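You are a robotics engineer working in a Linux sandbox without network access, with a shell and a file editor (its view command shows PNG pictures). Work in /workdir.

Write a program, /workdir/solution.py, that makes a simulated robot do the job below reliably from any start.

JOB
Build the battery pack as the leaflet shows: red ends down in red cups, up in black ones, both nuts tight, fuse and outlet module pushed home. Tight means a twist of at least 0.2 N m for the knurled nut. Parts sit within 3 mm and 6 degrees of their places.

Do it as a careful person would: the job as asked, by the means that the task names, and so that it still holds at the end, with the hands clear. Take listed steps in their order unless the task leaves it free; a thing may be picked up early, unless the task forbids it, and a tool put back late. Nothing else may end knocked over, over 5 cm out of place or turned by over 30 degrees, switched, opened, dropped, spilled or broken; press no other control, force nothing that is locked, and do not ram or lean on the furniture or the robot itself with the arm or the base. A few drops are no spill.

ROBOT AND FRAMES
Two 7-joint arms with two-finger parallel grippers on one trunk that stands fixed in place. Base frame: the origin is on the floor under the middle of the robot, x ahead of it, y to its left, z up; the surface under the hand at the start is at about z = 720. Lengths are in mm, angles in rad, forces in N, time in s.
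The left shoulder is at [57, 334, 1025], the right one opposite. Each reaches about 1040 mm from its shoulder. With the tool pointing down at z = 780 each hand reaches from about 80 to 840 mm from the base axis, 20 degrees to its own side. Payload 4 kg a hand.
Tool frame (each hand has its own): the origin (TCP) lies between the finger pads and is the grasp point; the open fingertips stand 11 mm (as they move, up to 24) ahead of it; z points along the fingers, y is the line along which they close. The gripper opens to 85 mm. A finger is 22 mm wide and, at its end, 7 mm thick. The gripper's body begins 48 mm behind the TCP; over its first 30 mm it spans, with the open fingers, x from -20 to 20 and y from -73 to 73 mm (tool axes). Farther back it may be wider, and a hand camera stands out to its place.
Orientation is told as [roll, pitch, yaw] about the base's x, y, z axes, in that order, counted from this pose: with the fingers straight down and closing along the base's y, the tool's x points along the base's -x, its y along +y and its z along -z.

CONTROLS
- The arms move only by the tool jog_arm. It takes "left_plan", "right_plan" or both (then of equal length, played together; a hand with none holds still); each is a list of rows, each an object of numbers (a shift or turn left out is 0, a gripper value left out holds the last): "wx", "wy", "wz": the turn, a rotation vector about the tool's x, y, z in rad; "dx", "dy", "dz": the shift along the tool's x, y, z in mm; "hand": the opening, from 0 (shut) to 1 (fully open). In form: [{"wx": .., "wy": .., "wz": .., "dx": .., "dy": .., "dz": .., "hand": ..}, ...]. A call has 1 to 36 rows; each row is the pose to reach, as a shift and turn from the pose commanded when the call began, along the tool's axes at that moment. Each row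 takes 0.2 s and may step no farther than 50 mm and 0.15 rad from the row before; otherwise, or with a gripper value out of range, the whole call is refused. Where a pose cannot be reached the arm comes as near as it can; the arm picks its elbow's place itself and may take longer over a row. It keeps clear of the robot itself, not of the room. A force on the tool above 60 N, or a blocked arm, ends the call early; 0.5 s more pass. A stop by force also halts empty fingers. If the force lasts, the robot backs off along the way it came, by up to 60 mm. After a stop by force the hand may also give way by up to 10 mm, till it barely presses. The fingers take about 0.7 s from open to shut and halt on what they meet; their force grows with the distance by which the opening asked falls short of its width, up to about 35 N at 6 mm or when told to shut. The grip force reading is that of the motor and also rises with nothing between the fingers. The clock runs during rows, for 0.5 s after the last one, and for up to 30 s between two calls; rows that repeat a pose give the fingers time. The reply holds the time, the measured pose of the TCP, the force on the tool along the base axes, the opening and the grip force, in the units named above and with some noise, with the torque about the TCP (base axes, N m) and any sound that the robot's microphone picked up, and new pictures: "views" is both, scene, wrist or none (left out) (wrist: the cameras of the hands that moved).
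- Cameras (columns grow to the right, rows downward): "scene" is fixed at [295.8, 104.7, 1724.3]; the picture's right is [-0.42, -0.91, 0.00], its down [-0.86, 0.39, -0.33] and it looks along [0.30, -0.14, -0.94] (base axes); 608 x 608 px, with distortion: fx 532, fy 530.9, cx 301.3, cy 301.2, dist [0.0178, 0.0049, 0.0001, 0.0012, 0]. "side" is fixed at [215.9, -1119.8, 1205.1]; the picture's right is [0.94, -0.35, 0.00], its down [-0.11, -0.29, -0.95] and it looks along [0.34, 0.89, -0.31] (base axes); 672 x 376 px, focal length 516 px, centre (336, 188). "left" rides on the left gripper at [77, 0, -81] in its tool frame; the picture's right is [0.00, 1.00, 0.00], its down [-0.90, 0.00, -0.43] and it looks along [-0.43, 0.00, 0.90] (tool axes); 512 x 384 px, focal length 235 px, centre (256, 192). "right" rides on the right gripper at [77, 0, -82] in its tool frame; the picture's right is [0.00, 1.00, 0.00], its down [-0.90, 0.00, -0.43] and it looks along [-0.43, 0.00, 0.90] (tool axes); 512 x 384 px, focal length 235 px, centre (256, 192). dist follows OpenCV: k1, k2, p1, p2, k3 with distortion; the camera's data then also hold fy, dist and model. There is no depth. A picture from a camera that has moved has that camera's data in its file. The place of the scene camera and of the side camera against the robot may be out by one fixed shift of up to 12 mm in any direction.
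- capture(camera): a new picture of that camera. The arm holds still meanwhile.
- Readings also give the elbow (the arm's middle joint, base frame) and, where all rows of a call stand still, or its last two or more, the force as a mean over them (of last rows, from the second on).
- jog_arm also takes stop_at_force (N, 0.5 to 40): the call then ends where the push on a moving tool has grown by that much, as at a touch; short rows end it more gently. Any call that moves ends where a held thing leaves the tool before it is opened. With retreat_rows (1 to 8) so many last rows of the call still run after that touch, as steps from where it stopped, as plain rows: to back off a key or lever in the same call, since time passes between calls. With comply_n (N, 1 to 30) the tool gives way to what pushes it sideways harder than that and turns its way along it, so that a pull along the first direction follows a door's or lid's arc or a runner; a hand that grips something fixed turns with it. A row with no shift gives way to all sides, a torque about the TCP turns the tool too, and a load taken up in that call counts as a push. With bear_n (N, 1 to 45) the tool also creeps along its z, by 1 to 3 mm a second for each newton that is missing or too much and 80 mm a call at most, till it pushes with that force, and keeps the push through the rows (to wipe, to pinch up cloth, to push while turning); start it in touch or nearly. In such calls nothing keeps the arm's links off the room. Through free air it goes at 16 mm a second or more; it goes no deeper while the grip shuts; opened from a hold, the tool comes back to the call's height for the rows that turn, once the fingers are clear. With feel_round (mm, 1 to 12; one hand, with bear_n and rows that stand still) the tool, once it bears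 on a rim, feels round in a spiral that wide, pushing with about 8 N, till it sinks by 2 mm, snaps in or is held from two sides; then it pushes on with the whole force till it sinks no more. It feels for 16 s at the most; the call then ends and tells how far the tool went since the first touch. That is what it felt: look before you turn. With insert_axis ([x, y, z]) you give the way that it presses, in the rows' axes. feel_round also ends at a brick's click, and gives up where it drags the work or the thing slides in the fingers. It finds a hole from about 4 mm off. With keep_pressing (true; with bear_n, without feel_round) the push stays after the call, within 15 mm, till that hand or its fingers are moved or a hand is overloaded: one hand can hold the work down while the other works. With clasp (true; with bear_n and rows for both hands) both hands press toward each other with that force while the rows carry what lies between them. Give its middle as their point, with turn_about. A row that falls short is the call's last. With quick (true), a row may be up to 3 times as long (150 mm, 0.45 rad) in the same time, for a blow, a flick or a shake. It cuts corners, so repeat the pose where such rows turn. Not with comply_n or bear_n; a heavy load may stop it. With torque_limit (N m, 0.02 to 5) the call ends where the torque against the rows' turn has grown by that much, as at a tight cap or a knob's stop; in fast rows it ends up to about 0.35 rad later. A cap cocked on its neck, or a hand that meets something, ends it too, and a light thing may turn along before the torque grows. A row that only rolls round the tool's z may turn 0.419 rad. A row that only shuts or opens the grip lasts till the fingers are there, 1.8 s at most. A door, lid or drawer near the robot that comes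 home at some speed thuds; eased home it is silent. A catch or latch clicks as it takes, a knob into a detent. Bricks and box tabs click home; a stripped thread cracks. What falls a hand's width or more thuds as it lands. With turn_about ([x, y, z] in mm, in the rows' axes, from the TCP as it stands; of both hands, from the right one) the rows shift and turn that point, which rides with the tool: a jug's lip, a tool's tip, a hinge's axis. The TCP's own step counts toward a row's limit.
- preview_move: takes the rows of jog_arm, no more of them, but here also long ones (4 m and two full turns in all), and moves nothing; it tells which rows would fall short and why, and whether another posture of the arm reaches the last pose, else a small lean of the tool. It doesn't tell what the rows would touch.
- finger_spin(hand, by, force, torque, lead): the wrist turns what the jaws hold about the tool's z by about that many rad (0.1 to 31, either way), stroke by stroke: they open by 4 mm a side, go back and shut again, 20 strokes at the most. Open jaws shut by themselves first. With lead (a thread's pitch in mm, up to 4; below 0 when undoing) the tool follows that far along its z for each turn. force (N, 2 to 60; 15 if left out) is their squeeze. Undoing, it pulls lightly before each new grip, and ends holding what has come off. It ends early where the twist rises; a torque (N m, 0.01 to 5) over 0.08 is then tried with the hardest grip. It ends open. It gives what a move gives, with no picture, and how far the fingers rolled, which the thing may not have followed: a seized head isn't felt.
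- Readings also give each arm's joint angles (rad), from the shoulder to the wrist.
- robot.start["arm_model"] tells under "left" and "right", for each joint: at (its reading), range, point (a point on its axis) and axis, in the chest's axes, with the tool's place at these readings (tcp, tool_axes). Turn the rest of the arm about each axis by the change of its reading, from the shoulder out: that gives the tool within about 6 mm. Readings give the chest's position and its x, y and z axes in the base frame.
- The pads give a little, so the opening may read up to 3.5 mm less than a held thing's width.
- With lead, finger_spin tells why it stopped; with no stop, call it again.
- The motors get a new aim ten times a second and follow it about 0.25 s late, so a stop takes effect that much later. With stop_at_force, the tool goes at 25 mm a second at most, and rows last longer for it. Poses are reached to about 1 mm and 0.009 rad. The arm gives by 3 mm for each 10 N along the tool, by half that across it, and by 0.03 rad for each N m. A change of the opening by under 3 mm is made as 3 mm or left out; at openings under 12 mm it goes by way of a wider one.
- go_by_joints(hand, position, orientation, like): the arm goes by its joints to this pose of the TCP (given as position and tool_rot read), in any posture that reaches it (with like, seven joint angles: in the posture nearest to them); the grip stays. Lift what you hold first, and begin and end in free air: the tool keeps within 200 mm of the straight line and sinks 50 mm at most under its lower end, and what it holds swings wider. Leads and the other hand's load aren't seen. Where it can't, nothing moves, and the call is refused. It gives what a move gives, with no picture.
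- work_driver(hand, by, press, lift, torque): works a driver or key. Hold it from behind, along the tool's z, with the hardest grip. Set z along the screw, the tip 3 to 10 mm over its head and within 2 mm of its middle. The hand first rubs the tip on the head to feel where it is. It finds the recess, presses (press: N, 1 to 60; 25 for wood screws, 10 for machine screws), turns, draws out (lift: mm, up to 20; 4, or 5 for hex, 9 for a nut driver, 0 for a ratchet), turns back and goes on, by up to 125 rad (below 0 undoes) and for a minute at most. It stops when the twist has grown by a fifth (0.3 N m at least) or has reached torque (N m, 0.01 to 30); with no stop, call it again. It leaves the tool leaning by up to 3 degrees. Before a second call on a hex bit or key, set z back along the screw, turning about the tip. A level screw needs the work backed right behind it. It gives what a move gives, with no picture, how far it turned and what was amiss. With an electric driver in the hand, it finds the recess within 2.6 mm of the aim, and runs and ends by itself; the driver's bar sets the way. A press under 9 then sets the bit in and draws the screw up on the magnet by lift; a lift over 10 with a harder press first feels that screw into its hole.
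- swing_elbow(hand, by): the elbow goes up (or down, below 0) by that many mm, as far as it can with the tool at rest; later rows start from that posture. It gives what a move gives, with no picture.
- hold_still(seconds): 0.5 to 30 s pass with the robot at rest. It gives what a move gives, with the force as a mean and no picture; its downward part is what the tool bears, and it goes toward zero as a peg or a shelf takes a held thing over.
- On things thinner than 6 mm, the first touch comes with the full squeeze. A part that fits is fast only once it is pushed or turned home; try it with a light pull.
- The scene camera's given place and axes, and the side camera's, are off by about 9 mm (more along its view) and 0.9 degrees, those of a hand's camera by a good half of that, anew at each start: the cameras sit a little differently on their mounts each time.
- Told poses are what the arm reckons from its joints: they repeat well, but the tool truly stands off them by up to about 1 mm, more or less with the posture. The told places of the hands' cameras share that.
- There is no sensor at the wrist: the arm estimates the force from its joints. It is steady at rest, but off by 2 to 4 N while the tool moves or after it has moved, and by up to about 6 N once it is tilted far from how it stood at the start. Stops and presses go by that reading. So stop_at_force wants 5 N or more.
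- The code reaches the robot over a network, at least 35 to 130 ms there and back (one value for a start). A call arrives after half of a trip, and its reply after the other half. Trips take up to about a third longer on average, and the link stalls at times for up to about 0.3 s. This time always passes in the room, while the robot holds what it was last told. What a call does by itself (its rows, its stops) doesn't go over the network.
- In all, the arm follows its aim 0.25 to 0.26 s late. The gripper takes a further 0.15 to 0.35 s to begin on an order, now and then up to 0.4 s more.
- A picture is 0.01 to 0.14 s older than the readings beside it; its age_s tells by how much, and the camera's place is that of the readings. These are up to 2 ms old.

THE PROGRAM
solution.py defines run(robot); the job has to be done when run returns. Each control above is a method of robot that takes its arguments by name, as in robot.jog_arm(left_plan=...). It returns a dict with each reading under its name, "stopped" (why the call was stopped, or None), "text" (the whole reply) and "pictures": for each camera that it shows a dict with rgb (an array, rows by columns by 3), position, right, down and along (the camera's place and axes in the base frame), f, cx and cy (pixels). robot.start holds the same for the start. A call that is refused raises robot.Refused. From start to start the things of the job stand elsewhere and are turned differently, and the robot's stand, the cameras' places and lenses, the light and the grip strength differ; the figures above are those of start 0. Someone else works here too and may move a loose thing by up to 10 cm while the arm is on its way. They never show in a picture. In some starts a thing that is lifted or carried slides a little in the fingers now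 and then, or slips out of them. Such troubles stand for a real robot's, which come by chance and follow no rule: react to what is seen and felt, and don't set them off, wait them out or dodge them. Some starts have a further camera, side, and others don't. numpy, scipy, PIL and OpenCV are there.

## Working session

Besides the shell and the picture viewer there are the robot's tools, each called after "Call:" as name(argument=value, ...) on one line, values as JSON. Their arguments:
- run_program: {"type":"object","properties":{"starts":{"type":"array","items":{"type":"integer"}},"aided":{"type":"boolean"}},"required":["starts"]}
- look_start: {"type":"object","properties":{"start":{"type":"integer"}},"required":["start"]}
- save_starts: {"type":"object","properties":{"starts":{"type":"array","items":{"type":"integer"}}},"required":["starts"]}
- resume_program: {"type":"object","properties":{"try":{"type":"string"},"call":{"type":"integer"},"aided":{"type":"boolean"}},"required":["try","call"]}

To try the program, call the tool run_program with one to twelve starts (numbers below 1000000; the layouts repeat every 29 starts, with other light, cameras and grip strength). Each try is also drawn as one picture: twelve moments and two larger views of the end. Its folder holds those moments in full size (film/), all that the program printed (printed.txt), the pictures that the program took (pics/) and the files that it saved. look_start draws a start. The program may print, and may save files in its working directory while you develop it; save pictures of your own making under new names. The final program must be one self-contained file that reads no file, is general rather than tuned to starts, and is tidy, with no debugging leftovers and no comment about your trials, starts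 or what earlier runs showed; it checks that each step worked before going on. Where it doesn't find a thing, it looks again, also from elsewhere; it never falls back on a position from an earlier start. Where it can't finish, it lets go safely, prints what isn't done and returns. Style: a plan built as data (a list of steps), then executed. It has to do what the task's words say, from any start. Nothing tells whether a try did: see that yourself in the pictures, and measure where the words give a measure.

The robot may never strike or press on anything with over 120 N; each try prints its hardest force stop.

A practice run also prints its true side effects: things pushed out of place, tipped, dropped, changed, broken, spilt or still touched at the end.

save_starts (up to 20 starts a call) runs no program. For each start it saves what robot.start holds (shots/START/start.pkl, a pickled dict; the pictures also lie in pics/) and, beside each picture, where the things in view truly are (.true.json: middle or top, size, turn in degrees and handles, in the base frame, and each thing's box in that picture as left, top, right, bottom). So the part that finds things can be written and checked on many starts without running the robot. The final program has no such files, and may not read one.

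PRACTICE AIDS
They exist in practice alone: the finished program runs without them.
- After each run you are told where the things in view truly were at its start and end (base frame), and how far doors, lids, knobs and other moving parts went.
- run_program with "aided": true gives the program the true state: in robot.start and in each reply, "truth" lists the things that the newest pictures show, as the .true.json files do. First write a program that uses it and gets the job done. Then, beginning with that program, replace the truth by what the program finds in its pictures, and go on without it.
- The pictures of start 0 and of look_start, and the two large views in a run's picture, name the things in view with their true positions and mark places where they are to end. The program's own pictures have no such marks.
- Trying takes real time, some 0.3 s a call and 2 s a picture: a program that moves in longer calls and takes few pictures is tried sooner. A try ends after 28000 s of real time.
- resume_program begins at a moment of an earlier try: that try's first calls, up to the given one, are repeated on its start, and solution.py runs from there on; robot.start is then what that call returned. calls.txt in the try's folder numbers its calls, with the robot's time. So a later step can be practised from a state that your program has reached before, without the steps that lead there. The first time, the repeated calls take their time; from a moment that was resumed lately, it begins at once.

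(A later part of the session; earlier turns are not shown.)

```bash
cd /workdir; cat src/40_scene.py src/45_relief.py
```

```text
# ---------------------------------------------------------------------------
# The scene: where everything is, as far as the pictures have shown it.
# ---------------------------------------------------------------------------

LEAFLET = Shape("leaflet", [box(1, 0, 2, 420, 0, 297, "white")], step=20)
LARGE_PARTS = (BASE, HOLDER, BOARD)
COLOURED_PARTS = (CELL,) * 8 + (RED_LINK, BLUE_LINK, BLACK_LINK, FUSE)
PALE_PARTS = (SLEEVE, SLEEVE, NUT, NUT, OUTLET)
PARTS = LARGE_PARTS + COLOURED_PARTS + PALE_PARTS
STAND_HEIGHT = 8.0
CREDIBLE, SURE = 0.4, 0.5
HALF_TURNS = [turn(axis, 180) for axis in (X, Y, Z)]
QUARTER_TURNS = [pose(axes=axes) for axes in Rotation.create_group("O").as_matrix()]
VIEW_ERROR = np.array([0.6, 0.6, 0.4, 0.04, 0.04, 0.04])
FLAT, LOOSE, PLAY = (4, 4, 0, 0, 0, 10), (4, 4, 4, 6, 6, 10), (0.25, 0.25, 0.1, 0.1, 0.1, 0.15)
GRIPPED, SLID = (0.4, 0.5, 0.25, 0.3, 0.6, 0.4), (2, 0.5, 2, 0.3, 3, 0.4)
OFFERED, ARM_TO_ARM = (1.5, 1.5, 1.5, 0.4, 0.4, 0.4), (0.8, 0.8, 0.8, 0.1, 0.1, 0.1)


def sight_fingers(mount, views):
    """Shifts a camera on its mount until the hand's pads lie where its pictures show them."""
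    traces = [Trace(view, Thing(pad_outlines(view.opening)), carried_along=True) for view in views]
    for spans in ((either_way(12, 1.5), either_way(12, 1), either_way(24, 1.5)), (either_way(2, 0.5),) * 3):
        trials = motions(np.eye(4), *spans, [0], [0], [0])
        scores = sum(trace.rate(trace.view.tool @ trials @ inv(trace.view.tool)) for trace in traces[:2])
        mount.pose = inv(trials[scores.argmax()]) @ mount.pose
    adjust(traces, [Freedom([mount], mount.pose, [5, 5, 5, 0.05, 0.05, 0.05])], [2, 1.5])
    for view in views:
        view.cover_hand()
    return traces


def fit(thing, views, others, flat):
    """Fits a guess to the views, `flat` on its floor or in any attitude. Returns its merit, and notes its evidence."""
    shape, thing.evidence = thing.shape, 0.0
    traces = traces_of(thing, views, others, 4)
    if not traces:
        return 0.0
    near, swing = either_way(3, 1.5), np.degrees(2 / shape.radius) * np.arange(-2, 3)
    climb(thing, traces, motions(pose(thing.middle), either_way(10, 2.5), either_way(10, 2.5), [0], [0], [0], [0]))
    upright = shape.fold == ROUND and abs(thing.pose[2, 2]) > 0.95
    climb(thing, traces, motions(pose(thing.middle), near, near, [0] if flat else near, [0], [0], [0] if upright else swing))
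    if not flat:
        climb(thing, traces, motions(pose(thing.middle), [0], [0], near, 1.5 * swing, 1.5 * swing, [0]))
    freedom = Freedom([thing], pose(thing.middle), FLAT if flat else LOOSE)
    adjust(traces, [freedom], [3, 2, 2])
    traces = traces_of(thing, views, others, 4)
    adjust(traces, [freedom], [1.5])
    score = merit(agreement(traces))
    thing.evidence = (score - CREDIBLE / 2) * sum(len(trace.rows) for trace in traces)
    return score * (len(traces) > 1 or flat)


class Scene:
    """The mat, the leaflet and the parts whose places are known."""

    def __init__(self):
        self.mat, self.fixtures, self.things, self.pack = None, [], [], []
        self.first_views, self.first_solids = [], []

    def solids(self, *but):
        return self.fixtures + [solid for thing in self.things if thing not in but for solid in thing.solids]

    @property
    def loose(self):
        return [thing for thing in self.things if thing not in self.pack]

    def one(self, shape):
        return next((thing for thing in self.things if thing.shape is shape), None)

    def over_pack(self, thing):
        """Whether a thing lies on the pack, or leans over its base."""
        hull = apply(inv(self.pack[0].pose) @ thing.pose, thing.shape.hull)
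        return (np.abs(hull[:, :2]) < BASE.high[:2] - 3).all(1).any()

    def floor(self, points):
        """The height of the mat or the table under some points. On the robot's side, both end together."""
        local = apply(inv(self.mat.pose), points)[..., :2]
        return TABLE_HEIGHT * (local[..., 0] > MAT.low[0] - 4) + MAT_THICKNESS * (np.abs(local) < MAT.high[:2] + 4).all(-1)

    @staticmethod
    def find_mat(views):
        for guess, *_ in Volume(views, (400, -700, 732), (950, 700, 732), 6).guesses(MAT, 1):
            mat = Thing(MAT, shift(z=TABLE_HEIGHT - guess[2, 3]) @ guess @ turn(Z, 0 if guess[0, 0] > 0 else 180))
            for across, along, swing in ((18, 0, 3), (0, 210, 0), (9, 9, 1.5), (0, 120, 0), (6, 6, 1)):
                traces = traces_of(mat, views, None, len(views))
                climb(mat, traces, motions(
                    mat.pose, either_way(across, 3), either_way(along, 3), [0], [0], [0], either_way(swing, 0.5)))
            return mat
        return None

    def find_leaflet(self, views):
        """The solids of the leaflet, which leans back from its foot behind the mat."""
        edge, middle = self.mat.middle[0] + MAT.high[0], self.mat.middle[1]
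        volume = Volume(views, (edge + 10, middle - 550, 720.5), (edge + 320, middle + 550, 720.5), 2.5)
        for foot, *_ in volume.guesses(LEAFLET_FOOT, 1):
            foot = foot @ turn(Z, 0 if foot[0, 0] > 0 else 180) @ shift(-4)
            leaflet = Thing(LEAFLET, foot @ turn(Y, 22))
            traces = traces_of(leaflet, views, None, 10)
            for spans in ((4, 0, 9, 1), (0, 40, 6, 0), (3, 4, 3, 0.5)):
                ahead, along, lean, swing = map(either_way, spans, (1, 2, 1.5, 0.5))
                climb(leaflet, traces, motions(foot, ahead, along, [0], [0], lean, swing))
            adjust(traces, [Freedom([leaflet], foot, [3, 10, 0, 0, 5, 1])], [5, 4, 3, 2])
            levels = np.r_[0:40:4, 40:301:13]
            return moved(leaflet.pose, [box(10, 0, 20, 424, low, high) for low, high in zip(levels, levels[1:])])
        return []

    def calibrate(self, views, pad_traces, rounds):
        """Fits the errors of the views, the things and, given traces of the pads, the cameras' mounts to one another.

        Each round is a reach in pixels and the share of its usual error that a view may have.
        """
        traces = [trace for thing in [self.mat] + self.things for trace in traces_of(
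            thing, views, Solids(self.solids(thing)[len(self.fixtures):]), 12 if thing.shape.radius > 60 else 4)]
        mounts = {trace.view.mount for trace in pad_traces}
        freedoms = [Freedom([mount], mount.pose, [3, 3, 3, 0.6, 0.6, 0.6]) for mount in mounts]
        groups = [[thing] for thing in [self.mat] + self.loose] + [self.pack] * bool(self.pack)
        freedoms += [Freedom(group, pose(group[0].middle), LOOSE if group[0].askew else FLAT) for group in groups]
        for reach, share in rounds:
            errors = [Freedom([view.error], np.eye(4), share * VIEW_ERROR, view.error.pose) for view in views]
            adjust(traces + pad_traces, freedoms + errors, [reach])

    def missing(self, shapes, held=()):
        left = list(shapes)
        for thing in self.things + list(held):
            if thing.shape in left:
                left.remove(thing.shape)
        return left

    def detect(self, views, shapes, guesses, enough):
        """Adds those of the shapes that the views bear out well enough, and returns the others.

        Each guess is a shape, some poses for it at one place, and whether they lie flat on the floor.
        """
        others, found, wanted = Solids(self.solids()), [], list(shapes)
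        for shape, group, flat in guesses:
            things = [Thing(shape, place) for place in group]
            for ways in ([],) if flat else (HALF_TURNS if shape in LARGE_PARTS else QUARTER_TURNS, [], []):
                scores = {thing: fit(thing, views, others, flat) for thing in things}
                things.sort(key=lambda thing: -scores[thing] if flat else -thing.evidence * self.could_rest(thing))
                things[5:] = [Thing(shape, things[0].pose @ about(shape.body.centres[0], way)) for way in ways]
            found.append((scores[things[0]], flat, things[0]))
        for score, flat, thing in sorted(found, key=lambda entry: -entry[0] - 0.1 * entry[1]):
            if thing.shape in wanted and score > CREDIBLE / 2:
                others, loose = Solids(self.solids()), Thing(thing.shape, thing.pose)
                better = fit(loose, views, others, False)
                thing.askew = not flat or better > score + 0.1 and self.propped(loose)
                if thing.askew:
                    score, thing.pose = better, loose.pose
                if score > enough and self.could_rest(thing):
                    wanted.remove(thing.shape)
                    self.things.append(thing)
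        return wanted

    def could_rest(self, thing):
        """Whether a thing lies on something, but keeps out of the table and the known things, save what it may plug into."""
        hull, known = apply(thing.pose, thing.shape.hull), Solids(self.solids())
        height = hull[:, 2].min() - TABLE_HEIGHT
        closed = Solids(self.solids(*self.pack) + [base.solids[0] for base in self.pack[:1]])
        room = min(height, closed.distance(hull).min(), known.distance(thing.middle[None])[0])
        return room > -4 and min(height, known.distance(hull).min()) < 3 + STAND_HEIGHT * (thing.shape in LARGE_PARTS)

    def propped(self, thing):
        """Whether it could be resting on more than one floor."""
        hull = apply(thing.pose, thing.shape.hull)
        edge = np.abs(np.abs(apply(inv(self.mat.pose), hull)[:, :2]) - MAT.high[:2]).min()
        return edge < 3 or Solids(self.solids(thing)[1:]).distance(hull).min() < 3

    def volume(self, views, wide, top):
        """The space over the table in voxels, less what the first views showed there beside the parts."""
        x, y, _ = self.mat.middle
        block = (x - 182, y - wide, 723), (x + 270, y + wide, top), 3.5
        volume = Volume(views, *block, self.solids()[1:], self.floor)
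        if self.first_views:
            volume.values = cv2.subtract(volume.values, Volume(self.first_views, *block, self.first_solids, self.floor).values)
        return volume

    def seek(self, views, shapes):
        """Looks for shapes as they would lie flat near the mat; then for those still missing farther, higher and askew."""
        for spare, thorough in ((1, False), (10, False), (4, True)):
            if not shapes:
                break
            volume, guesses = self.volume(views, *((620, 880) if thorough else (480, 779))), []
            for shape in dict.fromkeys(shapes):
                places, flat = shapes.count(shape) + spare, shape not in LARGE_PARTS
                if flat or not thorough:
                    guesses += [(shape, group, flat) for group in volume.guesses(shape, places, self.floor if flat else None)]
                if thorough:
                    guesses += [(shape, group, False) for group in volume.tumbled(shape, places)]
            shapes = self.detect(views, shapes, guesses, CREDIBLE if thorough else SURE)

    def level(self, thing):
        """Sets a thing that was fitted in any attitude flat on the mat or on a stand, if it all but lies so."""
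        place = about(thing.pose[:3, 3], aligning(thing.pose[:3, 2], Z)) @ thing.pose
        for rise in self.floor(thing.middle) + np.array([0, STAND_HEIGHT]) - place[2, 3]:
            if abs(rise) < 2.5 and angle(thing.pose[:3, 2], Z) < 1.5:
                thing.pose, thing.askew = shift(z=rise) @ place, False

    def set_up(self, views):
        """Finds the mat and the leaflet. Returns the traces of the pads, by which the cameras' mounts are fitted."""
        pad_traces = [trace for mount in {view.mount for view in views}
                      for trace in sight_fingers(mount, [view for view in views if view.mount is mount])]
        self.mat = self.find_mat(views)
        if self.mat:
            self.calibrate(views, pad_traces, [(5, 0.02), (5, 0.02), (4, 0.05), (3, 0.1)])
            self.fixtures = self.mat.solids + self.find_leaflet(views)
        return pad_traces

    def review(self, views):
        """Forgets the loose things that new views do not bear out, and finds the pack again."""
        self.calibrate(views, [], [(3, 0.4), (2, 0.5)])
        for thing in self.loose:
            if fit(thing, views, Solids(self.solids(thing)), not thing.askew) < CREDIBLE:
                self.things.remove(thing)
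        if self.pack:
            base = self.pack[0]
            whole = Shape("pack", [solid for thing in self.pack for solid in moved(thing.seat, thing.shape.solids)], fold=1, step=6)
            others, found = Solids(self.solids(*self.pack)), [Thing(whole, base.pose)]
            scores = [fit(found[0], views, others, True)]
            if scores[0] < CREDIBLE:
                volume = Volume(views, base.middle - [230, 230, 53], base.middle + [230, 230, 70], 4, others.items[1:], self.floor)
                found += [Thing(whole, guess) for group in volume.guesses(whole, 2, self.floor) for guess in group]
                scores += [fit(guess, views, others, True) for guess in found[1:]]
            base.pose = found[int(np.argmax(scores))].pose
            self.tidy_pack()

    def take_in(self, views, held):
        """Builds or renews the scene from views of the whole mat. The parts in the hands are not sought."""
        pad_traces = []
        if self.mat:
            self.review(views)
        else:
            pad_traces = self.set_up(views)
        if not self.mat:
            return
        if self.missing(LARGE_PARTS, held):
            self.seek(views, self.missing(LARGE_PARTS, held))
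            self.calibrate(views, pad_traces, [(4, 0.05), (3, 0.1), (3, 0.2), (2, 0.4)])
            for thing in self.loose:
                if thing.shape in LARGE_PARTS and thing.askew:
                    self.level(thing)
                    if not thing.askew and thing.pose[2, 3] > self.floor(thing.middle) + 4:
                        self.fixtures += moved(shift(z=-STAND_HEIGHT) @ thing.pose, [box(0, 0, 50, 140, 0, 7.5, "wood")])
        if not self.pack and self.one(BASE):
            self.join(self.one(BASE), np.eye(4))
        for shapes in (COLOURED_PARTS, PALE_PARTS):
            self.seek(views, self.missing(shapes, held))
        self.calibrate(views, pad_traces, [(2, 0.4), (2, 0.5), (1.5, 0.5)])
        if not self.first_views and not self.missing(PARTS, held):
            self.first_views, self.first_solids = list(views), self.solids()[1:]

    def join(self, thing, seat):
        """Makes a thing a part of the pack, at a pose in the frame of the pack's base."""
        thing.seat = seat
        self.pack.append(thing)

    def tidy_pack(self):
        for thing in self.pack[1:]:
            thing.pose = self.pack[0].pose @ thing.seat

    def follow(self, view, things, hiding=()):
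        """Corrects the pose of some things, as one but for their play, from a new view. Returns its merit."""
        def traces():
            made = [Trace(view, thing, Solids(self.solids(thing) + list(hiding))) for thing in things]
            return [trace for trace in made if len(trace.rows) >= 10]

        self.tidy_pack()
        frame, seen = pose(np.mean([thing.middle for thing in things], 0)), traces()
        if not seen:
            return 0.0
        near, swing = either_way(6, 1.5), either_way(2, 1) * 40 / max(40, things[0].shape.radius)
        trials = motions(frame, near, near, [0], [0], [0], swing)
        scores = sum(len(trace.rows) * trace.rate(trials) for trace in seen)
        if scores.max() > 1.15 * scores[len(scores) // 2]:
            for thing in things:
                thing.pose = trials[scores.argmax()] @ thing.pose
            seen = traces()
        freedoms = [Freedom([view.error], np.eye(4), VIEW_ERROR), Freedom(things, frame, LOOSE if things[0].askew else FLAT)]
        freedoms += [Freedom([thing], pose(thing.middle), PLAY) for thing in things[1:]]
        adjust(seen, freedoms, [3, 2, 1.5, 1.5])
        return merit(np.average([trace.agreement() for trace in seen], 0, [len(trace.rows) for trace in seen]))

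    def turn_round(self, view, thing):
        """Gives a thing half a turn if a close view clearly speaks for that. Returns whether it did."""
        options = []
        for place in [thing.pose] + [thing.pose @ about(thing.shape.middle, way) for way in HALF_TURNS]:
            thing.pose = place
            score = merit(Trace(view, thing, Solids(self.solids(thing))).agreement())
            options.append((score - 0.12 * bool(options), place))
        thing.pose = max(options, key=lambda option: option[0])[1]
        return thing.pose is not options[0][1]

    def sound(self, view, thing, heights):
        """Seats a thing of the pack at that one of some heights over the base's foot which a view bears out best."""
        rises = np.array([shift(z=height - thing.seat[2, 3]) for height in heights])
        thing.seat = rises[Trace(view, thing, Solids(self.solids(thing))).rate(rises).argmax()] @ thing.seat
        self.tidy_pack()

    def fit_load(self, views, load):
        """Fits a held part to the view of its own hand, and to any from the other hand.

        Returns a merit and a pose in the tool frame for each of two cases: it lies as it was gripped, or it has slid.
        """
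        hand, opening, outside = views[0].hand, views[0].opening, views[1:]
        frame, gripped = hand @ shift(z=fingertip(opening) - 8), hand @ load.gripped
        others = Solids(self.solids() + moved(hand, gripper(opening)[:11] if outside else []))

        def traces(guess):
            for view in views:
                trace = Trace(view, guess, others)
                if len(trace.rows) >= 8:
                    yield trace

        def settle(start, spread):
            guess = Thing(load.shape, start)
            errors = [Freedom([view.error], np.eye(4), ARM_TO_ARM) for view in outside]
            adjust(list(traces(guess)), [Freedom([guess], frame, spread)] + errors, [2 + len(outside), 1.5, 1.5])
            score = sum(merit(trace.agreement()) for trace in traces(guess)) / len(views)
            for view in outside:
                view.error.pose = np.eye(4)
            return score, inv(hand) @ guess.pose

        spans = either_way(10, 1), [0], either_way(12, 1), [0], either_way(20, 2), [0]
        slides, trials, slid = grid(*spans) / [8, 1, 12, 1, 12, 1], motions(frame, *spans), []
        ratings = sum(trace.rate(trials) for trace in traces(Thing(load.shape, gripped))) * (1 - 0.1 * norm(slides, axis=1))
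        for _ in range(3 * len(views)):
            i = ratings.argmax()
            ratings[norm(slides - slides[i], axis=1) < 0.3] = 0
            score, place = settle(trials[i] @ gripped, SLID)
            slid.append((score - 0.05 * norm(slides[i]), place))
        return settle(gripped, GRIPPED), max(slid, key=lambda case: case[0])

    def bears_out(self, view, thing, exactly):
        """Whether a view shows a thing where it is thought to be, exactly or roughly; None where it cannot tell."""
        trace = Trace(view, thing, Solids(self.solids(thing)))
        if trace.share < 0.4 or len(trace.rows) < 15:
            return None
        edges, colours = trace.agreement()
        return bool(edges > 0.27 if exactly else merit((edges, colours)) > 0.12 or colours > 0.6)

    def gone(self, view):
        """The loose things that a view should show well, and does not."""
        for thing in self.loose:
            local = apply(inv(view.frame), thing.middle)
            if norm(local) < 330 and local[2] > 0.7 * norm(local) and self.bears_out(view, thing, False) is False:
                yield thing


# ---------------------------------------------------------------------------
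# Room for the hand: the scene as a map of heights.
# ---------------------------------------------------------------------------

@functools.cache
def hand_points(opening):
    """Points on the fingers and on the rest of a hand, in its tool frame."""
    solids = gripper(opening)
    fingers = [solid_hull(solid, 6) for solid in solids[:2]] + [solid_hull(solid, 10) for solid in solids[2:6]]
    return np.vstack(fingers), np.vstack([solid_hull(solid, 15 if i < 5 else 24) for i, solid in enumerate(solids[6:])])


class Relief:
    """The heights of some solids over the table, on a grid of 1 mm."""

    LOW, SIZE = np.array([360, -780]), (800, 1560)

    def __init__(self, solids):
        self.layers, hulls = {}, [solid_hull(solid, 4 if solid.round else 1000) for solid in solids]
        self.patches = sorted(
            ((float(hull[:, 2].max()), cv2.convexHull((8 * (hull[:, :2] - self.LOW)[:, ::-1]).round().astype(np.int32)))
             for hull in hulls), key=lambda patch: patch[0])

    def heights(self, points, margin):
        """The greatest height within `margin` of each point."""
        if margin not in self.layers:
            layer = self.layers[margin] = np.full(self.SIZE, TABLE_HEIGHT, np.float32)
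            for top, outline in self.patches:
                cv2.fillConvexPoly(layer, outline, top, shift=3)
                if margin:
                    cv2.polylines(layer, [outline], True, top, 2 * margin, shift=3)
        x, y = (np.clip(points[..., i] - (self.LOW[i] - 0.5), 0, self.SIZE[i] - 1).astype(np.int32) for i in (0, 1))
        return self.layers[margin][x, y]

    def excess(self, poses, points, margin):
        """How far each pose would have to rise for the points that it carries to clear the relief by `margin` sideways."""
        rises = []
        for some in batches(poses.astype(np.float32), 300):
            world = points.astype(np.float32) @ some[:, :3, :3].transpose(0, 2, 1) + some[:, None, :3, 3]
            rises.append((self.heights(world, margin) - world[..., 2]).max(1))
        return np.concatenate(rises)

    def crowding(self, tools, width):
        """What it costs to stand at each tool pose and shut on, or open from, that width: infinite without room."""
        shut, ajar, wide = (hand_points(round(width + more)) for more in (0, 6, 12))
        costs = np.zeros(len(tools))
        for points, margin, gap_below, price in (
            (ajar[0], 1, 1.0, np.inf), (shut[0], 0, 1.0, np.inf), (wide[1], 6, 5, np.inf),
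            (ajar[0], 3, 0.5, 1.0), (wide[0], 4, 0.5, 0.7), (wide[1], 16, 12, 0.7),
        ):
            live = np.flatnonzero(np.isfinite(costs))
            costs[live[self.excess(tools[live], points, margin) > -gap_below]] += price
        return costs

    def slack(self, tool, width, most):
        """How much wider than a width the fingers can open there."""
        roomy = (more for more in range(most, 6, -2) if self.excess(tool[None], hand_points(round(width + more))[0], 3)[0] < 0)
        return next(roomy, 6)
```

```bash
cd /workdir; cat src/50_arms.py
```

```text
# ---------------------------------------------------------------------------
# The arms, and moving them.
# ---------------------------------------------------------------------------

DOWN = turn(Y, 180)
FULL_OPENING = 85.0
REACH = 729.0
ROW_SHIFT, ROW_TURN = 65.0, 13.0
# The arm does not see the room, and tilting the hand drives the elbow outward: it is raised again after each leg.
LEG_TILT, MOST_SPLAY, LEFTMOST_WRIST = 30.0, 60.0, 550.0
CRUISE = TABLE_HEIGHT + MAT_THICKNESS + CELL.high[2] + 14
HAND_BALLS = np.array([[0, 0, 5, 30], [0, 0, -50, 70], [0, 0, -120, 60], [80, 0, -120, 50], [0, 0, -210, 55], [0, 0, -300, 55]])


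class Trouble(Exception):
    """A move or a check went wrong; the step may be tried again."""


def facing(heading, tilt):
    """A tool that leans from straight down toward a heading, with its camera on that side."""
    return turn(Z, heading) @ turn(Y, -tilt) @ DOWN @ turn(Z, 180)


def camera_pose(picture):
    axes = np.c_[picture["right"], picture["down"], picture["along"]]
    return pose(picture["position"], Rotation.from_matrix(axes).as_matrix())


def signed_angle(a, b, axis):
    return np.arctan2((np.cross(a, b) * axis).sum(-1), (a * b).sum(-1))


class Arm:
    """One arm: its build, its readings, the pose that it was last told, and what it holds."""

    def __init__(self, name, start):
        self.name, self.side = name, 1 if name == "left" else -1
        self.error, self.load, self.width, self.checks = np.eye(4), None, None, 0
        self.read(start)
        self.aim = self.told
        self.told_mount = inv(self.told) @ camera_pose(start["pictures"][name])
        self.mount = Mount(self.told_mount)
        model, straight, points = start["arm_model"][name], np.eye(4), []
        for at, point, axis in zip(model["at"], model["point"], model["axis"]):
            points.append(apply(straight, point))
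            straight = straight @ about(point, turn(axis, -np.degrees(at)))
        chest = pose(start["chest position"], np.transpose(start["chest axes"]))
        self.shoulder = apply(chest, np.r_[points[0][:2], points[1][2]])
        self.upper, self.fore, self.hand = np.diff([p[2] for p in points[1::2] + [apply(straight, model["tcp"])]])

    def read(self, reply):
        axes = Rotation.from_euler("xyz", reply[self.name + "_tool_rot"]).as_matrix()
        self.told = pose(reply[self.name + "_position"], axes) @ DOWN
        self.opening, self.elbow = reply[self.name + "_opening"], np.array(reply[self.name + "_elbow"])
        self.joints = np.array(reply[self.name + "_joint angles"])

    @property
    def tool(self):
        """Where the tool truly stands, going by the last look."""
        return self.told @ self.error

    @property
    def target(self):
        """Where the tool is truly held to."""
        return self.aim @ self.error

    @property
    def splay(self):
        """How far the elbow stands outward from over the line between shoulder and wrist."""
        return self.side * unit(np.cross(Z, self.spans(self.told))) @ (self.elbow - self.shoulder)

    def spans(self, tools):
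        """From the shoulder to the wrist, for some tool poses."""
        return tools[..., :3, 3] - self.hand * tools[..., :3, 2] - self.shoulder

    def posture(self, tools):
        """With the elbow up: the wrist's distance, its bend, and the turns of the joints before and after the bend."""
        span = self.spans(tools)
        distance, out = norm(span, axis=-1), unit(span)
        along = (self.upper ** 2 - self.fore ** 2 + distance[..., None] ** 2) / (2 * distance[..., None])
        hinge = unit(np.cross(Z, out))
        forearm = unit(span - along * out - np.sqrt(np.maximum(self.upper ** 2 - along ** 2, 0)) * np.cross(out, hinge))
        pointing = tools[..., :3, 2]
        bend = unit(np.cross(forearm, pointing))
        bend *= np.where((bend * hinge).sum(-1, keepdims=True) < -0.5, -1, 1)
        return (distance, signed_angle(forearm, pointing, bend),
                signed_angle(hinge, bend, forearm), signed_angle(-bend, tools[..., :3, 1], pointing))

    def joint_angles(self, tool):
        """The joint angles for a tool pose, with the elbow up."""
        (x, y, z), (distance, bend, before, after) = self.spans(tool), self.posture(tool)
        at_shoulder, at_wrist = (np.arccos(np.clip((a * a + distance ** 2 - b * b) / (2 * a * distance), -1, 1))
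                                 for a, b in ((self.upper, self.fore), (self.fore, self.upper)))
        return np.array([-self.side * np.arctan2(y, x), np.arccos(z / distance) - at_shoulder, 0,
                         at_shoulder + at_wrist, self.side * before, bend, self.side * after]).tolist()

    def strain(self, tools, reserve=0):
        """What it costs to take each tool pose: infinite where the arm cannot, or not with some mm in reserve."""
        distance, bend, _, roll = self.posture(tools)
        distance, bend, roll = distance + reserve, np.abs(bend) + reserve / 200, np.abs(roll) + reserve / 200
        cost = 0.6 * ramp(distance, 695, REACH) ** 2 + 0.1 * roll + 1.5 * ramp(roll, 1.9, 2.7) + 2 * ramp(bend, 1.7, 2.0)
        wrist = (self.spans(tools) + self.shoulder)[..., 1]
        possible = (distance < REACH) & (distance > 320) & (roll < 2.75) & (bend < 2.0) & (wrist < LEFTMOST_WRIST)
        return np.where(possible, cost + 2.5 * ramp(-self.side * wrist, 0, 250), np.inf)

    def within_reach(self, tool):
        """The tool pose, leant about its TCP as far as the arm needs it."""
        inward = self.shoulder - tool[:3, 3]
        most = (inward @ inward + self.hand ** 2 - REACH ** 2) / (2 * norm(inward) * self.hand)
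        lean = angle(-tool[:3, 2], inward) - np.degrees(np.arccos(np.clip(most, -1, 1)))
        return about(tool[:3, 3], turn(np.cross(-tool[:3, 2], inward), max(lean, 0))) @ tool

    def windings(self, goal):
        """The extra turns with which the tool can roll to a pose, the one that suits the last joint first."""
        def last_joint(extra):
            _, _, before, after = self.posture(between(self.target, goal, np.linspace(0, 1, 25), extra))
            total = np.unwrap(before + after)
            return abs(self.side * (self.joints[4] + self.joints[6]) + total[-1] - total[0] - before[-1])

        return sorted((0, 1, -1), key=last_joint)[:2]

    def bulk(self, opening):
        """Points on the hand and its load, in the tool frame."""
        load = [apply(self.load.pose, self.load.shape.hull[::3])] if self.load else []
        return np.vstack([*hand_points(2 * round(opening / 2)), *load])

    def looking_at(self, point, distance, attitude):
        """The pose of a tool in that attitude whose camera looks at a point from that distance."""
        return self.within_reach(pose(point - apply(attitude @ self.told_mount, distance * Z)) @ attitude)

    @property
    def rest(self):
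        return shift(450, self.side * 470, 980) @ facing(-self.side * 20, 0)


def stretch(A, B, most_shift, most_turn=6.0, extra=0):
    """Row poses from A to B."""
    fine = between(A, B, np.linspace(0, 1, 5), extra)
    distance, degrees = np.sum([gap(a, b) for a, b in zip(fine, fine[1:])], 0)
    count = max(1, int(np.ceil(max(distance / most_shift, degrees / most_turn))))
    return list(between(A, B, np.arange(1, count + 1) / count, extra))


def nearest_approach(paths):
    """How near two hands come on paths of equal length."""
    a, b = (np.array([apply(tool, HAND_BALLS[:, :3]) for tool in path]) for path in paths)
    return (norm(a[:, :, None] - b[:, None], axis=-1) - HAND_BALLS[:, 3] - HAND_BALLS[:, 3:]).min()


class Body:
    """Both arms, and all calls to the robot."""

    def __init__(self, robot):
        self.robot, self.arms = robot, [Arm(name, robot.start) for name in ("left", "right")]

    @property
    def holder(self):
        return next((arm for arm in self.arms if arm.load), None)

    def other(self, arm):
        return self.arms[arm is self.arms[0]]

    def call(self, control, **arguments):
        try:
            reply = getattr(self.robot, control)(**arguments)
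        except self.robot.Refused as refusal:
            raise Trouble(f"{control} was refused: {refusal}") from None
        if "left_position" in reply:
            for arm in self.arms:
                arm.read(reply)
        return reply

    def work(self, arm, control, **arguments):
        """Calls a control that moves an arm to a pose of its own choosing."""
        reply = self.call(control, hand=arm.name, **arguments)
        arm.aim = arm.told
        return reply

    @staticmethod
    def rows(arm, path, openings=()):
        rows, before = [], np.zeros(3)
        for tool, opening in itertools.zip_longest(path, openings):
            move = untwist(inv(arm.aim) @ tool @ inv(arm.error))
            move[3:] = before = min((move[3:], move[3:] - 2 * np.pi * unit(move[3:])), key=lambda w: norm(w - before))
            rows.append(dict(zip(("dx", "dy", "dz", "wx", "wy", "wz"), move.tolist())))
            if opening is not None:
                rows[-1]["hand"] = float(np.clip(opening / FULL_OPENING, 0, 1))
        return rows

    def play(self, paths, openings=None, **options):
        """Moves the arms through row poses. With options, the caller expects a touch; else a stop is trouble."""
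        free, openings = not set(options) - {"quick"}, openings or {}
        while True:
            plans = {arm: self.rows(arm, path, openings.get(arm, ())) for arm, path in paths.items()}
            turned = np.max([[norm([row["wx"], row["wy"], row["wz"]]) for row in plan] for plan in plans.values()], 0)
            tilted = np.max([[angle(arm.target[:3, 2], tool[:3, 2]) for tool in path] for arm, path in paths.items()], 0)
            count = int(min([36, len(turned), *np.flatnonzero((turned > 3.6) | (tilted > LEG_TILT)).clip(1)]))
            reply = self.call("jog_arm", **{arm.name + "_plan": plan[:count] for arm, plan in plans.items()}, **options)
            for arm, path in paths.items():
                wanted = path[count - 1] @ inv(arm.error)
                astray = reply["stopped"] or "bear_n" in options or free and max(gap(wanted, arm.told)) > 3
                arm.aim = arm.told if astray else between(wanted, arm.told, [0.4 * free])[0]
            for arm in self.arms:
                if arm.load and arm.opening < arm.width - 5.5:
                    arm.load = None
                    raise Trouble("the part slipped out of the fingers")
            if free and reply["stopped"]:
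                raise Trouble(reply["stopped"])
            for arm in paths:
                if "quick" in options and arm.splay > MOST_SPLAY:
                    self.work(arm, "swing_elbow", by=300)
            if reply["stopped"] or count == len(turned):
                return reply
            paths = {arm: path[count:] for arm, path in paths.items()}
            openings = {arm: values[count:] for arm, values in openings.items()}

    def glide(self, arm, goal, step=30.0, **options):
        """A short, straight move."""
        return self.play({arm: stretch(arm.target, goal, step)}, **options)

    def rise(self, arm, *heights):
        self.play({arm: [arm.within_reach(shift(z=height) @ arm.target) for height in heights]})

    def grip(self, arm, opening):
        self.call("jog_arm", **{arm.name + "_plan": [{"hand": float(np.clip(opening / FULL_OPENING, 0, 1))}]})

    def look(self, arm):
        picture = self.call("capture", camera=arm.name)["pictures"][arm.name]
        return View(picture, arm.mount, arm.told, arm.opening)

    @staticmethod
    def course(arm, goal, opening, relief, extra):
        """Row poses and openings that take a hand up, over all that is in the way, and down to a pose."""
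        start, last_opening = arm.target, arm.opening if opening is None else opening
        over = between(start, goal, np.linspace(0, 1, 31), extra)
        rises = relief.excess(over, arm.bulk(max(last_opening, arm.opening)), 16) + 16
        if norm(goal[:2, 3] - start[:2, 3]) > 25:
            rises = np.maximum(rises, CRUISE - (arm.bulk(last_opening) @ over[:, 2, :3].T).min(0) - over[:, 2, 3])
        level = (over[:, 2, 3] + rises)[rises > 0].max(initial=0)
        first, last = (shift(z=max(level - tool[2, 3], 0)) @ tool for tool in (start, goal))
        up = stretch(start, first, 40) if first[2, 3] > start[2, 3] else []
        if up and gap(start, up[0])[0] > 15:
            up.insert(0, shift(z=8) @ start)
        down = stretch(last, goal, 40) if last[2, 3] > goal[2, 3] else []
        path = up + stretch(first, last, ROW_SHIFT, ROW_TURN, extra) + down
        openings = [None] * len(up) + [opening] * (len(path) - len(up))
        return [arm.within_reach(tool) for tool in path], openings

    def travel(self, goals, relief):
        """Takes hands to poses in free air; `goals` has a pose and an opening for each. An idle hand makes way."""
        goals = {arm: (goal, None if arm.load else opening) for arm, (goal, opening) in goals.items()}
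        arm, other = next(iter(goals)), self.other(next(iter(goals)))
        if other not in goals:
            path = between(arm.target, goals[arm][0], np.linspace(0, 1, 9))
            if nearest_approach([path, [other.target] * 9]) < 130 and gap(other.target, other.rest)[0] > 10:
                goals[other] = other.rest, None
        for extras in itertools.product(*(each.windings(goal) for each, (goal, _) in goals.items())):
            courses = {each: self.course(each, *goals[each], relief, extra) for each, extra in zip(goals, extras)}
            paths, openings = self.timed(courses)
            thinned = {each: path[::-1][::1 + len(path) // 37][::-1] for each, path in paths.items()}
            preview = self.call("preview_move", **{each.name + "_plan": self.rows(each, thinned[each]) for each in paths})
            if "fall short" not in preview["text"]:
                self.play(paths, openings, quick=True)
                break
        else:
            for each in reversed(goals):
                self.detour(each, *goals[each], relief)
        for each, (goal, opening) in goals.items():
            if max(gap(each.tool, each.within_reach(goal))) > 6:
                raise Trouble(f"the {each.name} hand did not get there")
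            if opening is not None and abs(each.opening - opening) > 3:
                self.grip(each, opening)

    @staticmethod
    def timed(courses):
        """Paths and openings of equal length, in which one hand waits for as long as the other is in its way."""
        options = []
        for lead in either_way(max(len(path) for path, _ in courses.values()) + 1, 2) if len(courses) > 1 else [0]:
            waits = dict(zip(courses, (int(max(lead, 0)), int(max(-lead, 0)))))
            length = max(waits[arm] + len(path) for arm, (path, _) in courses.items())
            paths = {arm: ([arm.target] * waits[arm] + path + path[-1:] * length)[:length] for arm, (path, _) in courses.items()}
            openings = {arm: ([None] * waits[arm] + values + [None] * length)[:length] for arm, (_, values) in courses.items()}
            options.append((min(nearest_approach(paths.values()), 40) - abs(lead) if len(paths) > 1 else 0, paths, openings))
        return max(options, key=lambda option: option[0])[1:]

    def detour(self, arm, goal, opening, relief):
        """Goes to a pose by the joints, well above everything, where rows cannot get there."""
        level = max(relief.excess(tool[None], arm.bulk(FULL_OPENING), 120)[0] + tool[2, 3] for tool in (arm.target, goal))
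        first, last = (arm.within_reach(shift(z=np.clip(level + 70 - tool[2, 3], 0, 170)) @ tool) for tool in (arm.target, goal))
        self.play({arm: [arm.within_reach(tool) for tool in stretch(arm.target, shift(z=first[2, 3] - arm.target[2, 3]) @ arm.target, 30)]})
        self.work(arm, "go_by_joints", position=last[:3, 3].tolist(), like=arm.joint_angles(last),
                  orientation=Rotation.from_matrix((last @ DOWN)[:3, :3]).as_euler("xyz").tolist())
        if opening is not None:
            self.grip(arm, opening)
        self.glide(arm, arm.within_reach(goal))
```

```bash
cd /workdir; cat src/60_routes.py
```

```text
# ---------------------------------------------------------------------------
# Routes: by which grasps, and through which hands, a part gets to its seat.
# ---------------------------------------------------------------------------

LEANS = (0, 2, 4, 6, 8, 12, 16, 22, 30, 38, 45)
MEETING_POINTS = grid((520, 590), (-100, 0, 100), (900, 950))
STANDOFF = 70.0
RESERVE = 5.0
PUSH_LENGTHS = (42, 18)
PUSH_ATTITUDES = np.array([facing(heading, tilt) @ turn(Z, roll) for tilt in (0, 14, 28, 42, 56)
                           for heading in range(0, 360 if tilt else 90, 30) for roll in range(0, 360, 90)])

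Move = namedtuple("Move", "cost kind arm tool width thing taking", defaults=(None,) * 6)
NO_MOVE = Move(np.inf)


def pinches(shape):
    """The pairs of faces by which a part can be pinched: a frame between them (y across), their size, and a cost."""
    low, high = shape.handle.bounds()
    middle, (length, width, height) = pose((low + high) / 2), high - low
    if shape.fold == ROUND:
        yield middle, (1, width, height), 0
    else:
        yield middle, (length, width, height), 0
        yield middle @ turn(Z, 90), (width, length, height), 0
    ends = np.outer([shape.low[2] + 0.3, shape.high[2] - 0.3], Z)
    if len(shape.rests) > 1 and shape.body.distance(ends).max() < 0:
        yield pose(ends.mean(0)) @ turn(X, 90), (5, shape.high[2] - shape.low[2], 5), 2.5


@functools.cache
def grasps_of(shape):
    """The ways to hold a part: tool poses in its own frame, the widths that they shut on, and their costs."""
    is_round, found = shape.fold == ROUND, []
    pitches = {(side + sense * lean) % 360: lean for side in range(0, 360, 90) for lean in LEANS for sense in (1, -1)}
    for frame, (length, width, height), price in pinches(shape):
        if width > 70:
            continue
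        face = grid(spaced(-length / 2, length / 2, 1), [0], spaced(-height / 2, height / 2, 0.5))
        full, tip, hand = min(length, 22) * min(height, 17) * 2, fingertip(width), Solids(gripper(width + 1))
        if is_round and height > 40:
            places = grid(np.array([-1, -0.55, 0, 0.55, 1]) * (height / 2 - 9), [0], [2.5, 4.5, 6.5, 9.5])
        else:
            places = grid([0], [0] if is_round and not price else [-9, -4.5, 0, 4.5, 9], [-2.7, -1, 0.5, 2, 3.5, 5, 8])
        for (pitch, lean), (anchor, offset, depth) in itertools.product(pitches.items(), places):
            if is_round and pitch > (8 if price else 180):
                continue
            tool = shift(z=anchor) @ turn(Y, pitch) @ DOWN @ shift(offset, 0, depth - tip)
            across, _, along = apply(inv(tool), face).T
            touching = (np.abs(across) < 10.5) & (along < tip - 0.5)
            bite = tip - along[touching].min(initial=tip)
            if touching.sum() < (0.8 if price else 0.2) * full or bite > 30:
                continue
            if hand.distance(apply(inv(frame @ tool), shape.hull), 1).min() > 0.3:
                firm = min(touching.sum() / full, 1) * min(0.4 + bite / 10, 1)
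                lever = abs(anchor * np.sin(np.radians(pitch))) / 50 + abs(offset) / 12
                cost = price + 3 * (1 - firm) + lean / 25 + lever + ramp(bite, 19, 45)
                found += [(frame @ tool @ turn(Z, roll), round(width, 1), cost) for roll in (0, 180)]
    return tuple(np.array(column) for column in zip(*found))


def settled(shape, place):
    """The same pose, but for a lying round part spun so that its y axis is level."""
    if shape.fold != ROUND or abs(place[2, 2]) > 0.8:
        return place
    return place @ turn(Z, np.degrees(np.arctan2(place[2, 1], place[2, 0])))


def squared(shape, held, width):
    """The pose in the tool frame that a part takes when the pads shut on it."""
    endwise = abs(held[1, 2]) > 0.7
    across = unit(held[1, :3] * [1, 1, 0]) if shape.fold == ROUND and not endwise else np.round(held[1, :3])
    held = about(fingertip(width) * Z, aligning(held[:3, :3] @ across, Y)) @ held
    return shift(y=-apply(held, shape.middle if endwise else shape.handle.centres[0])[1]) @ held


def apart(takings, given, taken):
    """Whether hands at some poses in another's frame face it, and their pads keep apart while they shut on those widths."""
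    axes, half = takings[..., :3, :3], np.array([11, 7.5, 19])
    clear, along_ours, along_theirs = axes[..., 2, 2] < 0.15, half + np.abs(axes) @ half, half + half @ np.abs(axes)
    for sides in itertools.product((1, -1), repeat=2):
        ours, theirs = (np.outer(side * (width / 2 + half[1]), Y) + np.outer(fingertip(width) - half[2], Z)
                        for side, width in zip(sides, (given, taken)))
        offset = takings[..., :3, 3] + np.einsum("...ij,...j->...i", axes, theirs) - ours
        gaps = np.maximum(np.abs(offset) - along_ours, np.abs(np.einsum("...ij,...i->...j", axes, offset)) - along_theirs)
        clear &= gaps.max(-1) > 2.5
    return clear


def least(costs, most):
    """The indices of the lowest finite costs."""
    return np.argsort(costs, axis=None)[:min(np.isfinite(costs).sum(), most)]


def free_spots(body, scene, shape):
    """Two spots on the mat that have room for a part, and that both hands reach easily."""
    points = apply(scene.mat.pose, grid(either_way(140, 20), either_way(360, 20), [MAT_THICKNESS + 5]))
    room = Solids(scene.solids()[1:]).distance(points, 150) - norm((shape.high - shape.low)[:2]) / 2
    farthest = np.max([norm(points - arm.shoulder, axis=1) for arm in body.arms], 0)
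    scores, spots = 3 * np.minimum(room, 55) - np.maximum(farthest, 690) - 1000 * (room < 12), []
    for _ in range(2):
        spots.append(points[scores.argmax()])
        scores[norm(points - spots[-1], axis=1) < 70] = -np.inf
    return spots


class Router:
    """Finds the next move toward one seat. Costs are kept as arrays over all grasps; a part in a hand adds its own."""

    def __init__(self, body, scene, step, seat, failures):
        self.body, self.scene, self.shape, self.relief = body, scene, step.shape, Relief(scene.solids())
        self.failures, self.twins = failures, step.shape.twins[::1 + len(step.shape.twins) // 12]
        self.grasps, self.widths, self.costs = grasps_of(step.shape)
        self.holder = body.holder
        if self.holder:
            self.grasps = np.concatenate([self.grasps, [inv(self.holder.load.pose)]])
            self.widths, self.costs = np.append(self.widths, self.holder.width), np.append(self.costs, np.inf)
        self.known, self.endings = {}, {}
        for arm in body.arms:
            costs, tools = self.holds(arm, seat, self.relief, step.entry + 5)
            lean = np.degrees(np.arccos(np.clip(-tools[:, 2, 2], -1, 1)))
            self.endings[arm] = np.where(lean < step.most_lean, costs + 3 * (lean / step.most_lean) ** 2, np.inf), tools

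    def dread(self, arm, poses):
        """What each pose costs for being much like those in which moves of that arm have failed."""
        count = sum((norm(poses[..., :3, 3] - failed[:3, 3], axis=-1) < 20) & ((poses * failed)[..., :3, :3].sum((-1, -2)) > 2.7)
                    for which, failed in self.failures if which is arm)
        return count ** 2 / 2

    def holds(self, arm, place, relief, rise=25):
        """For each grasp: what it costs an arm to hold the part by it at a place and `rise` above, and its tool pose.

        Grasps that are still to be made have to leave some reach and room to spare.
        """
        tools = (settled(self.shape, place) @ self.shape.twins)[None] @ self.grasps[:, None]
        costs = np.full(tools.shape[:2], np.inf)
        steep, made = tools[..., 2, 2] < -0.5, np.broadcast_to(np.isinf(self.costs)[:, None], costs.shape)
        costs[steep] = np.maximum(*(arm.strain(shift(z=z) @ tools[steep], RESERVE * ~made[steep]) for z in (0, rise)))
        for width in np.unique(self.widths):
            live = np.isfinite(costs) & (self.widths == width)[:, None]
            eased = tools[live] + np.multiply.outer(made[live], shift(z=1.5) - np.eye(4))
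            costs[live] += relief.crowding(eased, width) + 4 * np.abs(eased[:, 2, 1])
        costs += self.dread(arm, tools)
        best = np.arange(len(costs)), costs.argmin(1)
        return costs[best], tools[best]

    def remembered(self, arm, place):
        key = arm, place.tobytes()
            self.known[key] = self.holds(arm, place, self.relief)

    def seating(self, arm, costs):
        """Straight to the seat. Like the other ways, it returns the grasp to use and the move to make with it."""
        more, tools = self.endings[arm]
        best = (costs + more).argmin()
        return best, Move(costs[best] + more[best], "deliver", arm, tools[best])

    def passing(self, arm, costs):
        """Through the other hand."""
        offers = self.costs + self.endings[self.body.other(arm)][0]
        gives, takes = least(costs, 300), least(offers, 300)
        totals = costs[gives, None] + offers[takes]
        for row, give in zip(totals, gives):
            if (arm, give) not in self.known:
                takings = (inv(self.grasps[give]) @ self.twins)[:, None] @ self.grasps[takes]
                self.known[arm, give] = apart(takings, self.widths[give], self.widths[takes]).any(0)
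            row[~self.known[arm, give]] = np.inf
        for pair in least(totals, 30):
            give, take = gives[pair // len(takes)], takes[pair % len(takes)]
            if (arm, give, take) not in self.known:
                self.known[arm, give, take] = self.meeting(arm, give, take)
            move = self.known[arm, give, take]
            if np.isfinite(move.cost):
                return give, move._replace(cost=totals.flat[pair] + move.cost / 2 + 2)
        return 0, NO_MOVE

    def meeting(self, giver, give, take):
        """Where two hands had best meet, to pass the part from one grasp to another."""
        taker, giving, best = self.body.other(giver), self.grasps[give], NO_MOVE
        hand, points = Solids(gripper(self.widths[give] + 12)), np.vstack(hand_points(round(self.widths[take] + 16)))
        rolls = np.array([pose(point) @ turn(Y, roll) for point in MEETING_POINTS for roll in range(0, 360, 20)])
        takings = self.twins @ self.grasps[take]
        for taking in takings[apart(inv(giving) @ takings, self.widths[give], self.widths[[take]])]:
            relative = inv(giving) @ taking
            if self.dread(giver, relative) > 1 or hand.distance(apply(relative, points), 3).min() < 2.5:
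                continue
            places = rolls @ aligning(giving[:3, 2] - taking[:3, 2], -giver.side * Y) @ pose(-self.shape.middle)
            costs = sum(np.maximum(arm.strain(places @ grasp), arm.strain(places @ grasp @ shift(z=-STANDOFF)))
                        for arm, grasp in ((giver, giving), (taker, taking))) + (places[:, 2, 3] - 850) / 500
            for i in np.argsort(costs)[:min((costs < best.cost).sum(), 12)]:
                tools = places[i] @ np.array([giving, taking, giving @ shift(z=-STANDOFF), taking @ shift(z=-STANDOFF)])
                if self.relief.excess(tools, points, 16).max() < -30:
                    best = Move(costs[i], "hand_over", giver, tools[0], self.widths[take], None, relative)
                    break
        return best

    def parking(self, arm, costs, rests=None, hopeful=False):
        """By way of a free spot, on which the part is stood or laid; if `hopeful`, even with no route from there."""
        best = 0, NO_MOVE
        rests = rests or [rest for rest in self.shape.rests[:1 + (self.shape.fold == ROUND)] if abs(rest[2, 2]) > 0.5]
        for (x, y, _), rest in itertools.product(free_spots(self.body, self.scene, self.shape), rests):
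            for yaw in self.shape.yaws(rest, 45):
                place = self.shape.resting(rest, x, y, yaw, TABLE_HEIGHT + MAT_THICKNESS)
                more, tools = self.remembered(arm, place)
                grasp = (costs + more).argmin()
                cost = costs[grasp] + more[grasp] + 3
                if cost < best[1].cost:
                    cost += min(self.onward(place), 30 if hopeful else np.inf)
                    if cost < best[1].cost:
                        best = grasp, Move(cost, "park", arm, tools[grasp])
        return best

    def laying(self, arm, costs):
        return self.parking(arm, costs, self.shape.rests, True)

    def onward(self, place):
        """The cost of going on from a parking place."""
        key = place.tobytes()
            starts = [(arm, self.costs + self.remembered(arm, place)[0]) for arm in self.body.arms]
            self.known[key] = self.cheapest(starts, (self.seating, self.passing))[2].cost

    @staticmethod
    def cheapest(starts, ways):
        """The best start, grasp and move. A more roundabout way is tried only while the best one is dear."""
        best = 0, 0, NO_MOVE
        for rank, way in enumerate(ways):
            for i, (arm, costs) in enumerate(starts):
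                if costs.min() + (0, 3.5, 5, 12)[rank] < best[2].cost:
                    best = min(best, (i, *way(arm, costs)), key=lambda option: option[2].cost)
        return best

    def next_move(self, things):
        """What to do next with the part in hand, or else with one of some loose things. Strays on the pack come first."""
        ways = self.seating, self.passing, self.parking, self.laying
        strays = [thing for thing in things if self.scene.over_pack(thing)]
        if self.holder:
            return self.cheapest([(self.holder, np.where(np.isinf(self.costs), 0, np.inf))], ways[2 * bool(strays):])[2]
        best, things = NO_MOVE, strays or things
        for skews in ([(0, 0)], [(0, 20), (0, -20), (13, 0), (13, 20), (13, -20)]):
            picks = [self.pick(arm, thing, *skew) for thing in things for arm in self.body.arms for skew in skews]
            i, grasp, move = self.cheapest([(arm, costs) for arm, _, costs, _ in picks], ways)
            if move.cost < best.cost:
                arm, thing, _, tools = picks[i]
                best = Move(move.cost, "fetch", arm, tools[grasp], self.widths[grasp], thing)
            if best.cost < np.inf:
                return best
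        return min((self.pushing(thing) for thing in things), key=lambda move: move.cost)

    def pick(self, arm, thing, tip, yaw):
        """The costs and tool poses of picking a thing up; with a tip or a yaw, the fingers are to turn it so far."""
        skew = about(thing.middle, turn(np.cross(thing.middle - arm.shoulder, Z), tip) @ turn(Z, yaw))
        costs, tools = self.holds(arm, skew @ thing.pose, Relief(self.scene.solids(thing)))
        return arm, thing, self.costs + costs + tip / 10 + abs(yaw) / 20, tools

    def pushing(self, thing):
        """For a thing that no grasp has room for: a push with shut fingertips, toward open mat."""
        hull, own, others = apply(thing.pose, thing.shape.hull), Solids(thing.solids), Solids(self.scene.solids(thing))
        hull, relief = hull[hull[:, 2] > hull[:, 2].min() + 2.5], Relief(others.items)
        sides, best = Solids(others.items[1:]), NO_MOVE
        for heading, length in itertools.product(range(0, 360, 20), PUSH_LENGTHS):
            way = turn(Z, heading)[:3, 0]
            ahead = [others.distance(hull + share * length * way).min() for share in (0, 0.3, 0.6, 1)]
            floors = self.scene.floor(thing.middle + np.outer([0, length, length + 70], way))
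            if min(ahead) < min(ahead[0], 0) - 1.5 or floors[0] != floors[1] or not floors[2]:
                continue
            farthest = min(norm(thing.middle + length * way - arm.shoulder) for arm in self.body.arms)
            cost = 20 - sides.distance(hull + length * way, 60).mean() / 4 + max(farthest - 780, 0) / 8
            spots = hull - 2.5 * way
            spots = spots[(own.distance(spots) > 1.1) & (np.abs((spots - thing.middle) @ np.cross(Z, way)) < 3 + thing.shape.radius / 6)]
            if cost < best.cost and len(spots):
                move = self.pushing_along(spots[::1 + len(spots) // 25], way, length, own, relief)
                best = min(best, move._replace(cost=cost + move.cost, thing=thing), key=lambda option: option.cost)
        return best

    def pushing_along(self, spots, way, length, own, relief):
        """The best pose from which to push some way, with the lowest corner of the fingertips at one of some spots."""
        corners = grid([-11, 0, 11], [-7.5, 0, 7.5], [fingertip(0)]) @ PUSH_ATTITUDES[:, :3, :3].transpose(0, 2, 1)
        leading = np.array([rows[rows @ (way - Z) > (rows @ (way - Z)).max() - 1].mean(0) for rows in corners])
        tools = np.repeat(PUSH_ATTITUDES, len(spots), 0)
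        tools[:, :3, 3] = (spots - leading[:, None]).reshape(-1, 3)
        (fingers, body), best = hand_points(0), NO_MOVE
        costs = np.array([arm.strain(tools, RESERVE) + arm.strain(pose(length * way + 30 * Z) @ tools, RESERVE) + self.dread(arm, tools)
                          for arm in self.body.arms]) / 2 + 2 * (1 + tools[:, 2, 2])
        for share, (points, margin, below) in itertools.product((0, 1, 0.5), ((fingers, 1, 1), (body, 5, 4))):
            live = np.flatnonzero(np.isfinite(costs).any(0))
            costs[:, live[relief.excess(pose(share * length * way) @ tools[live], points, margin) > -below]] = np.inf
        for which, i in zip(*np.unravel_index(least(costs, 400), costs.shape)):
            points = apply(tools[i], fingers)
            if min(own.distance(points + z * Z, 3).min() for z in (0, 5, 12)) > 0.7:
                depth = -min(own.distance(points + far * way, 3).min() for far in (6, 9))
                cost = costs[which, i] + 3 * max(3 - depth, 0)
                if cost < best.cost and depth > 0.7:
                    best = Move(cost, "push", self.body.arms[which], tools[i], 0, None, pose(length * way))
        return best
```

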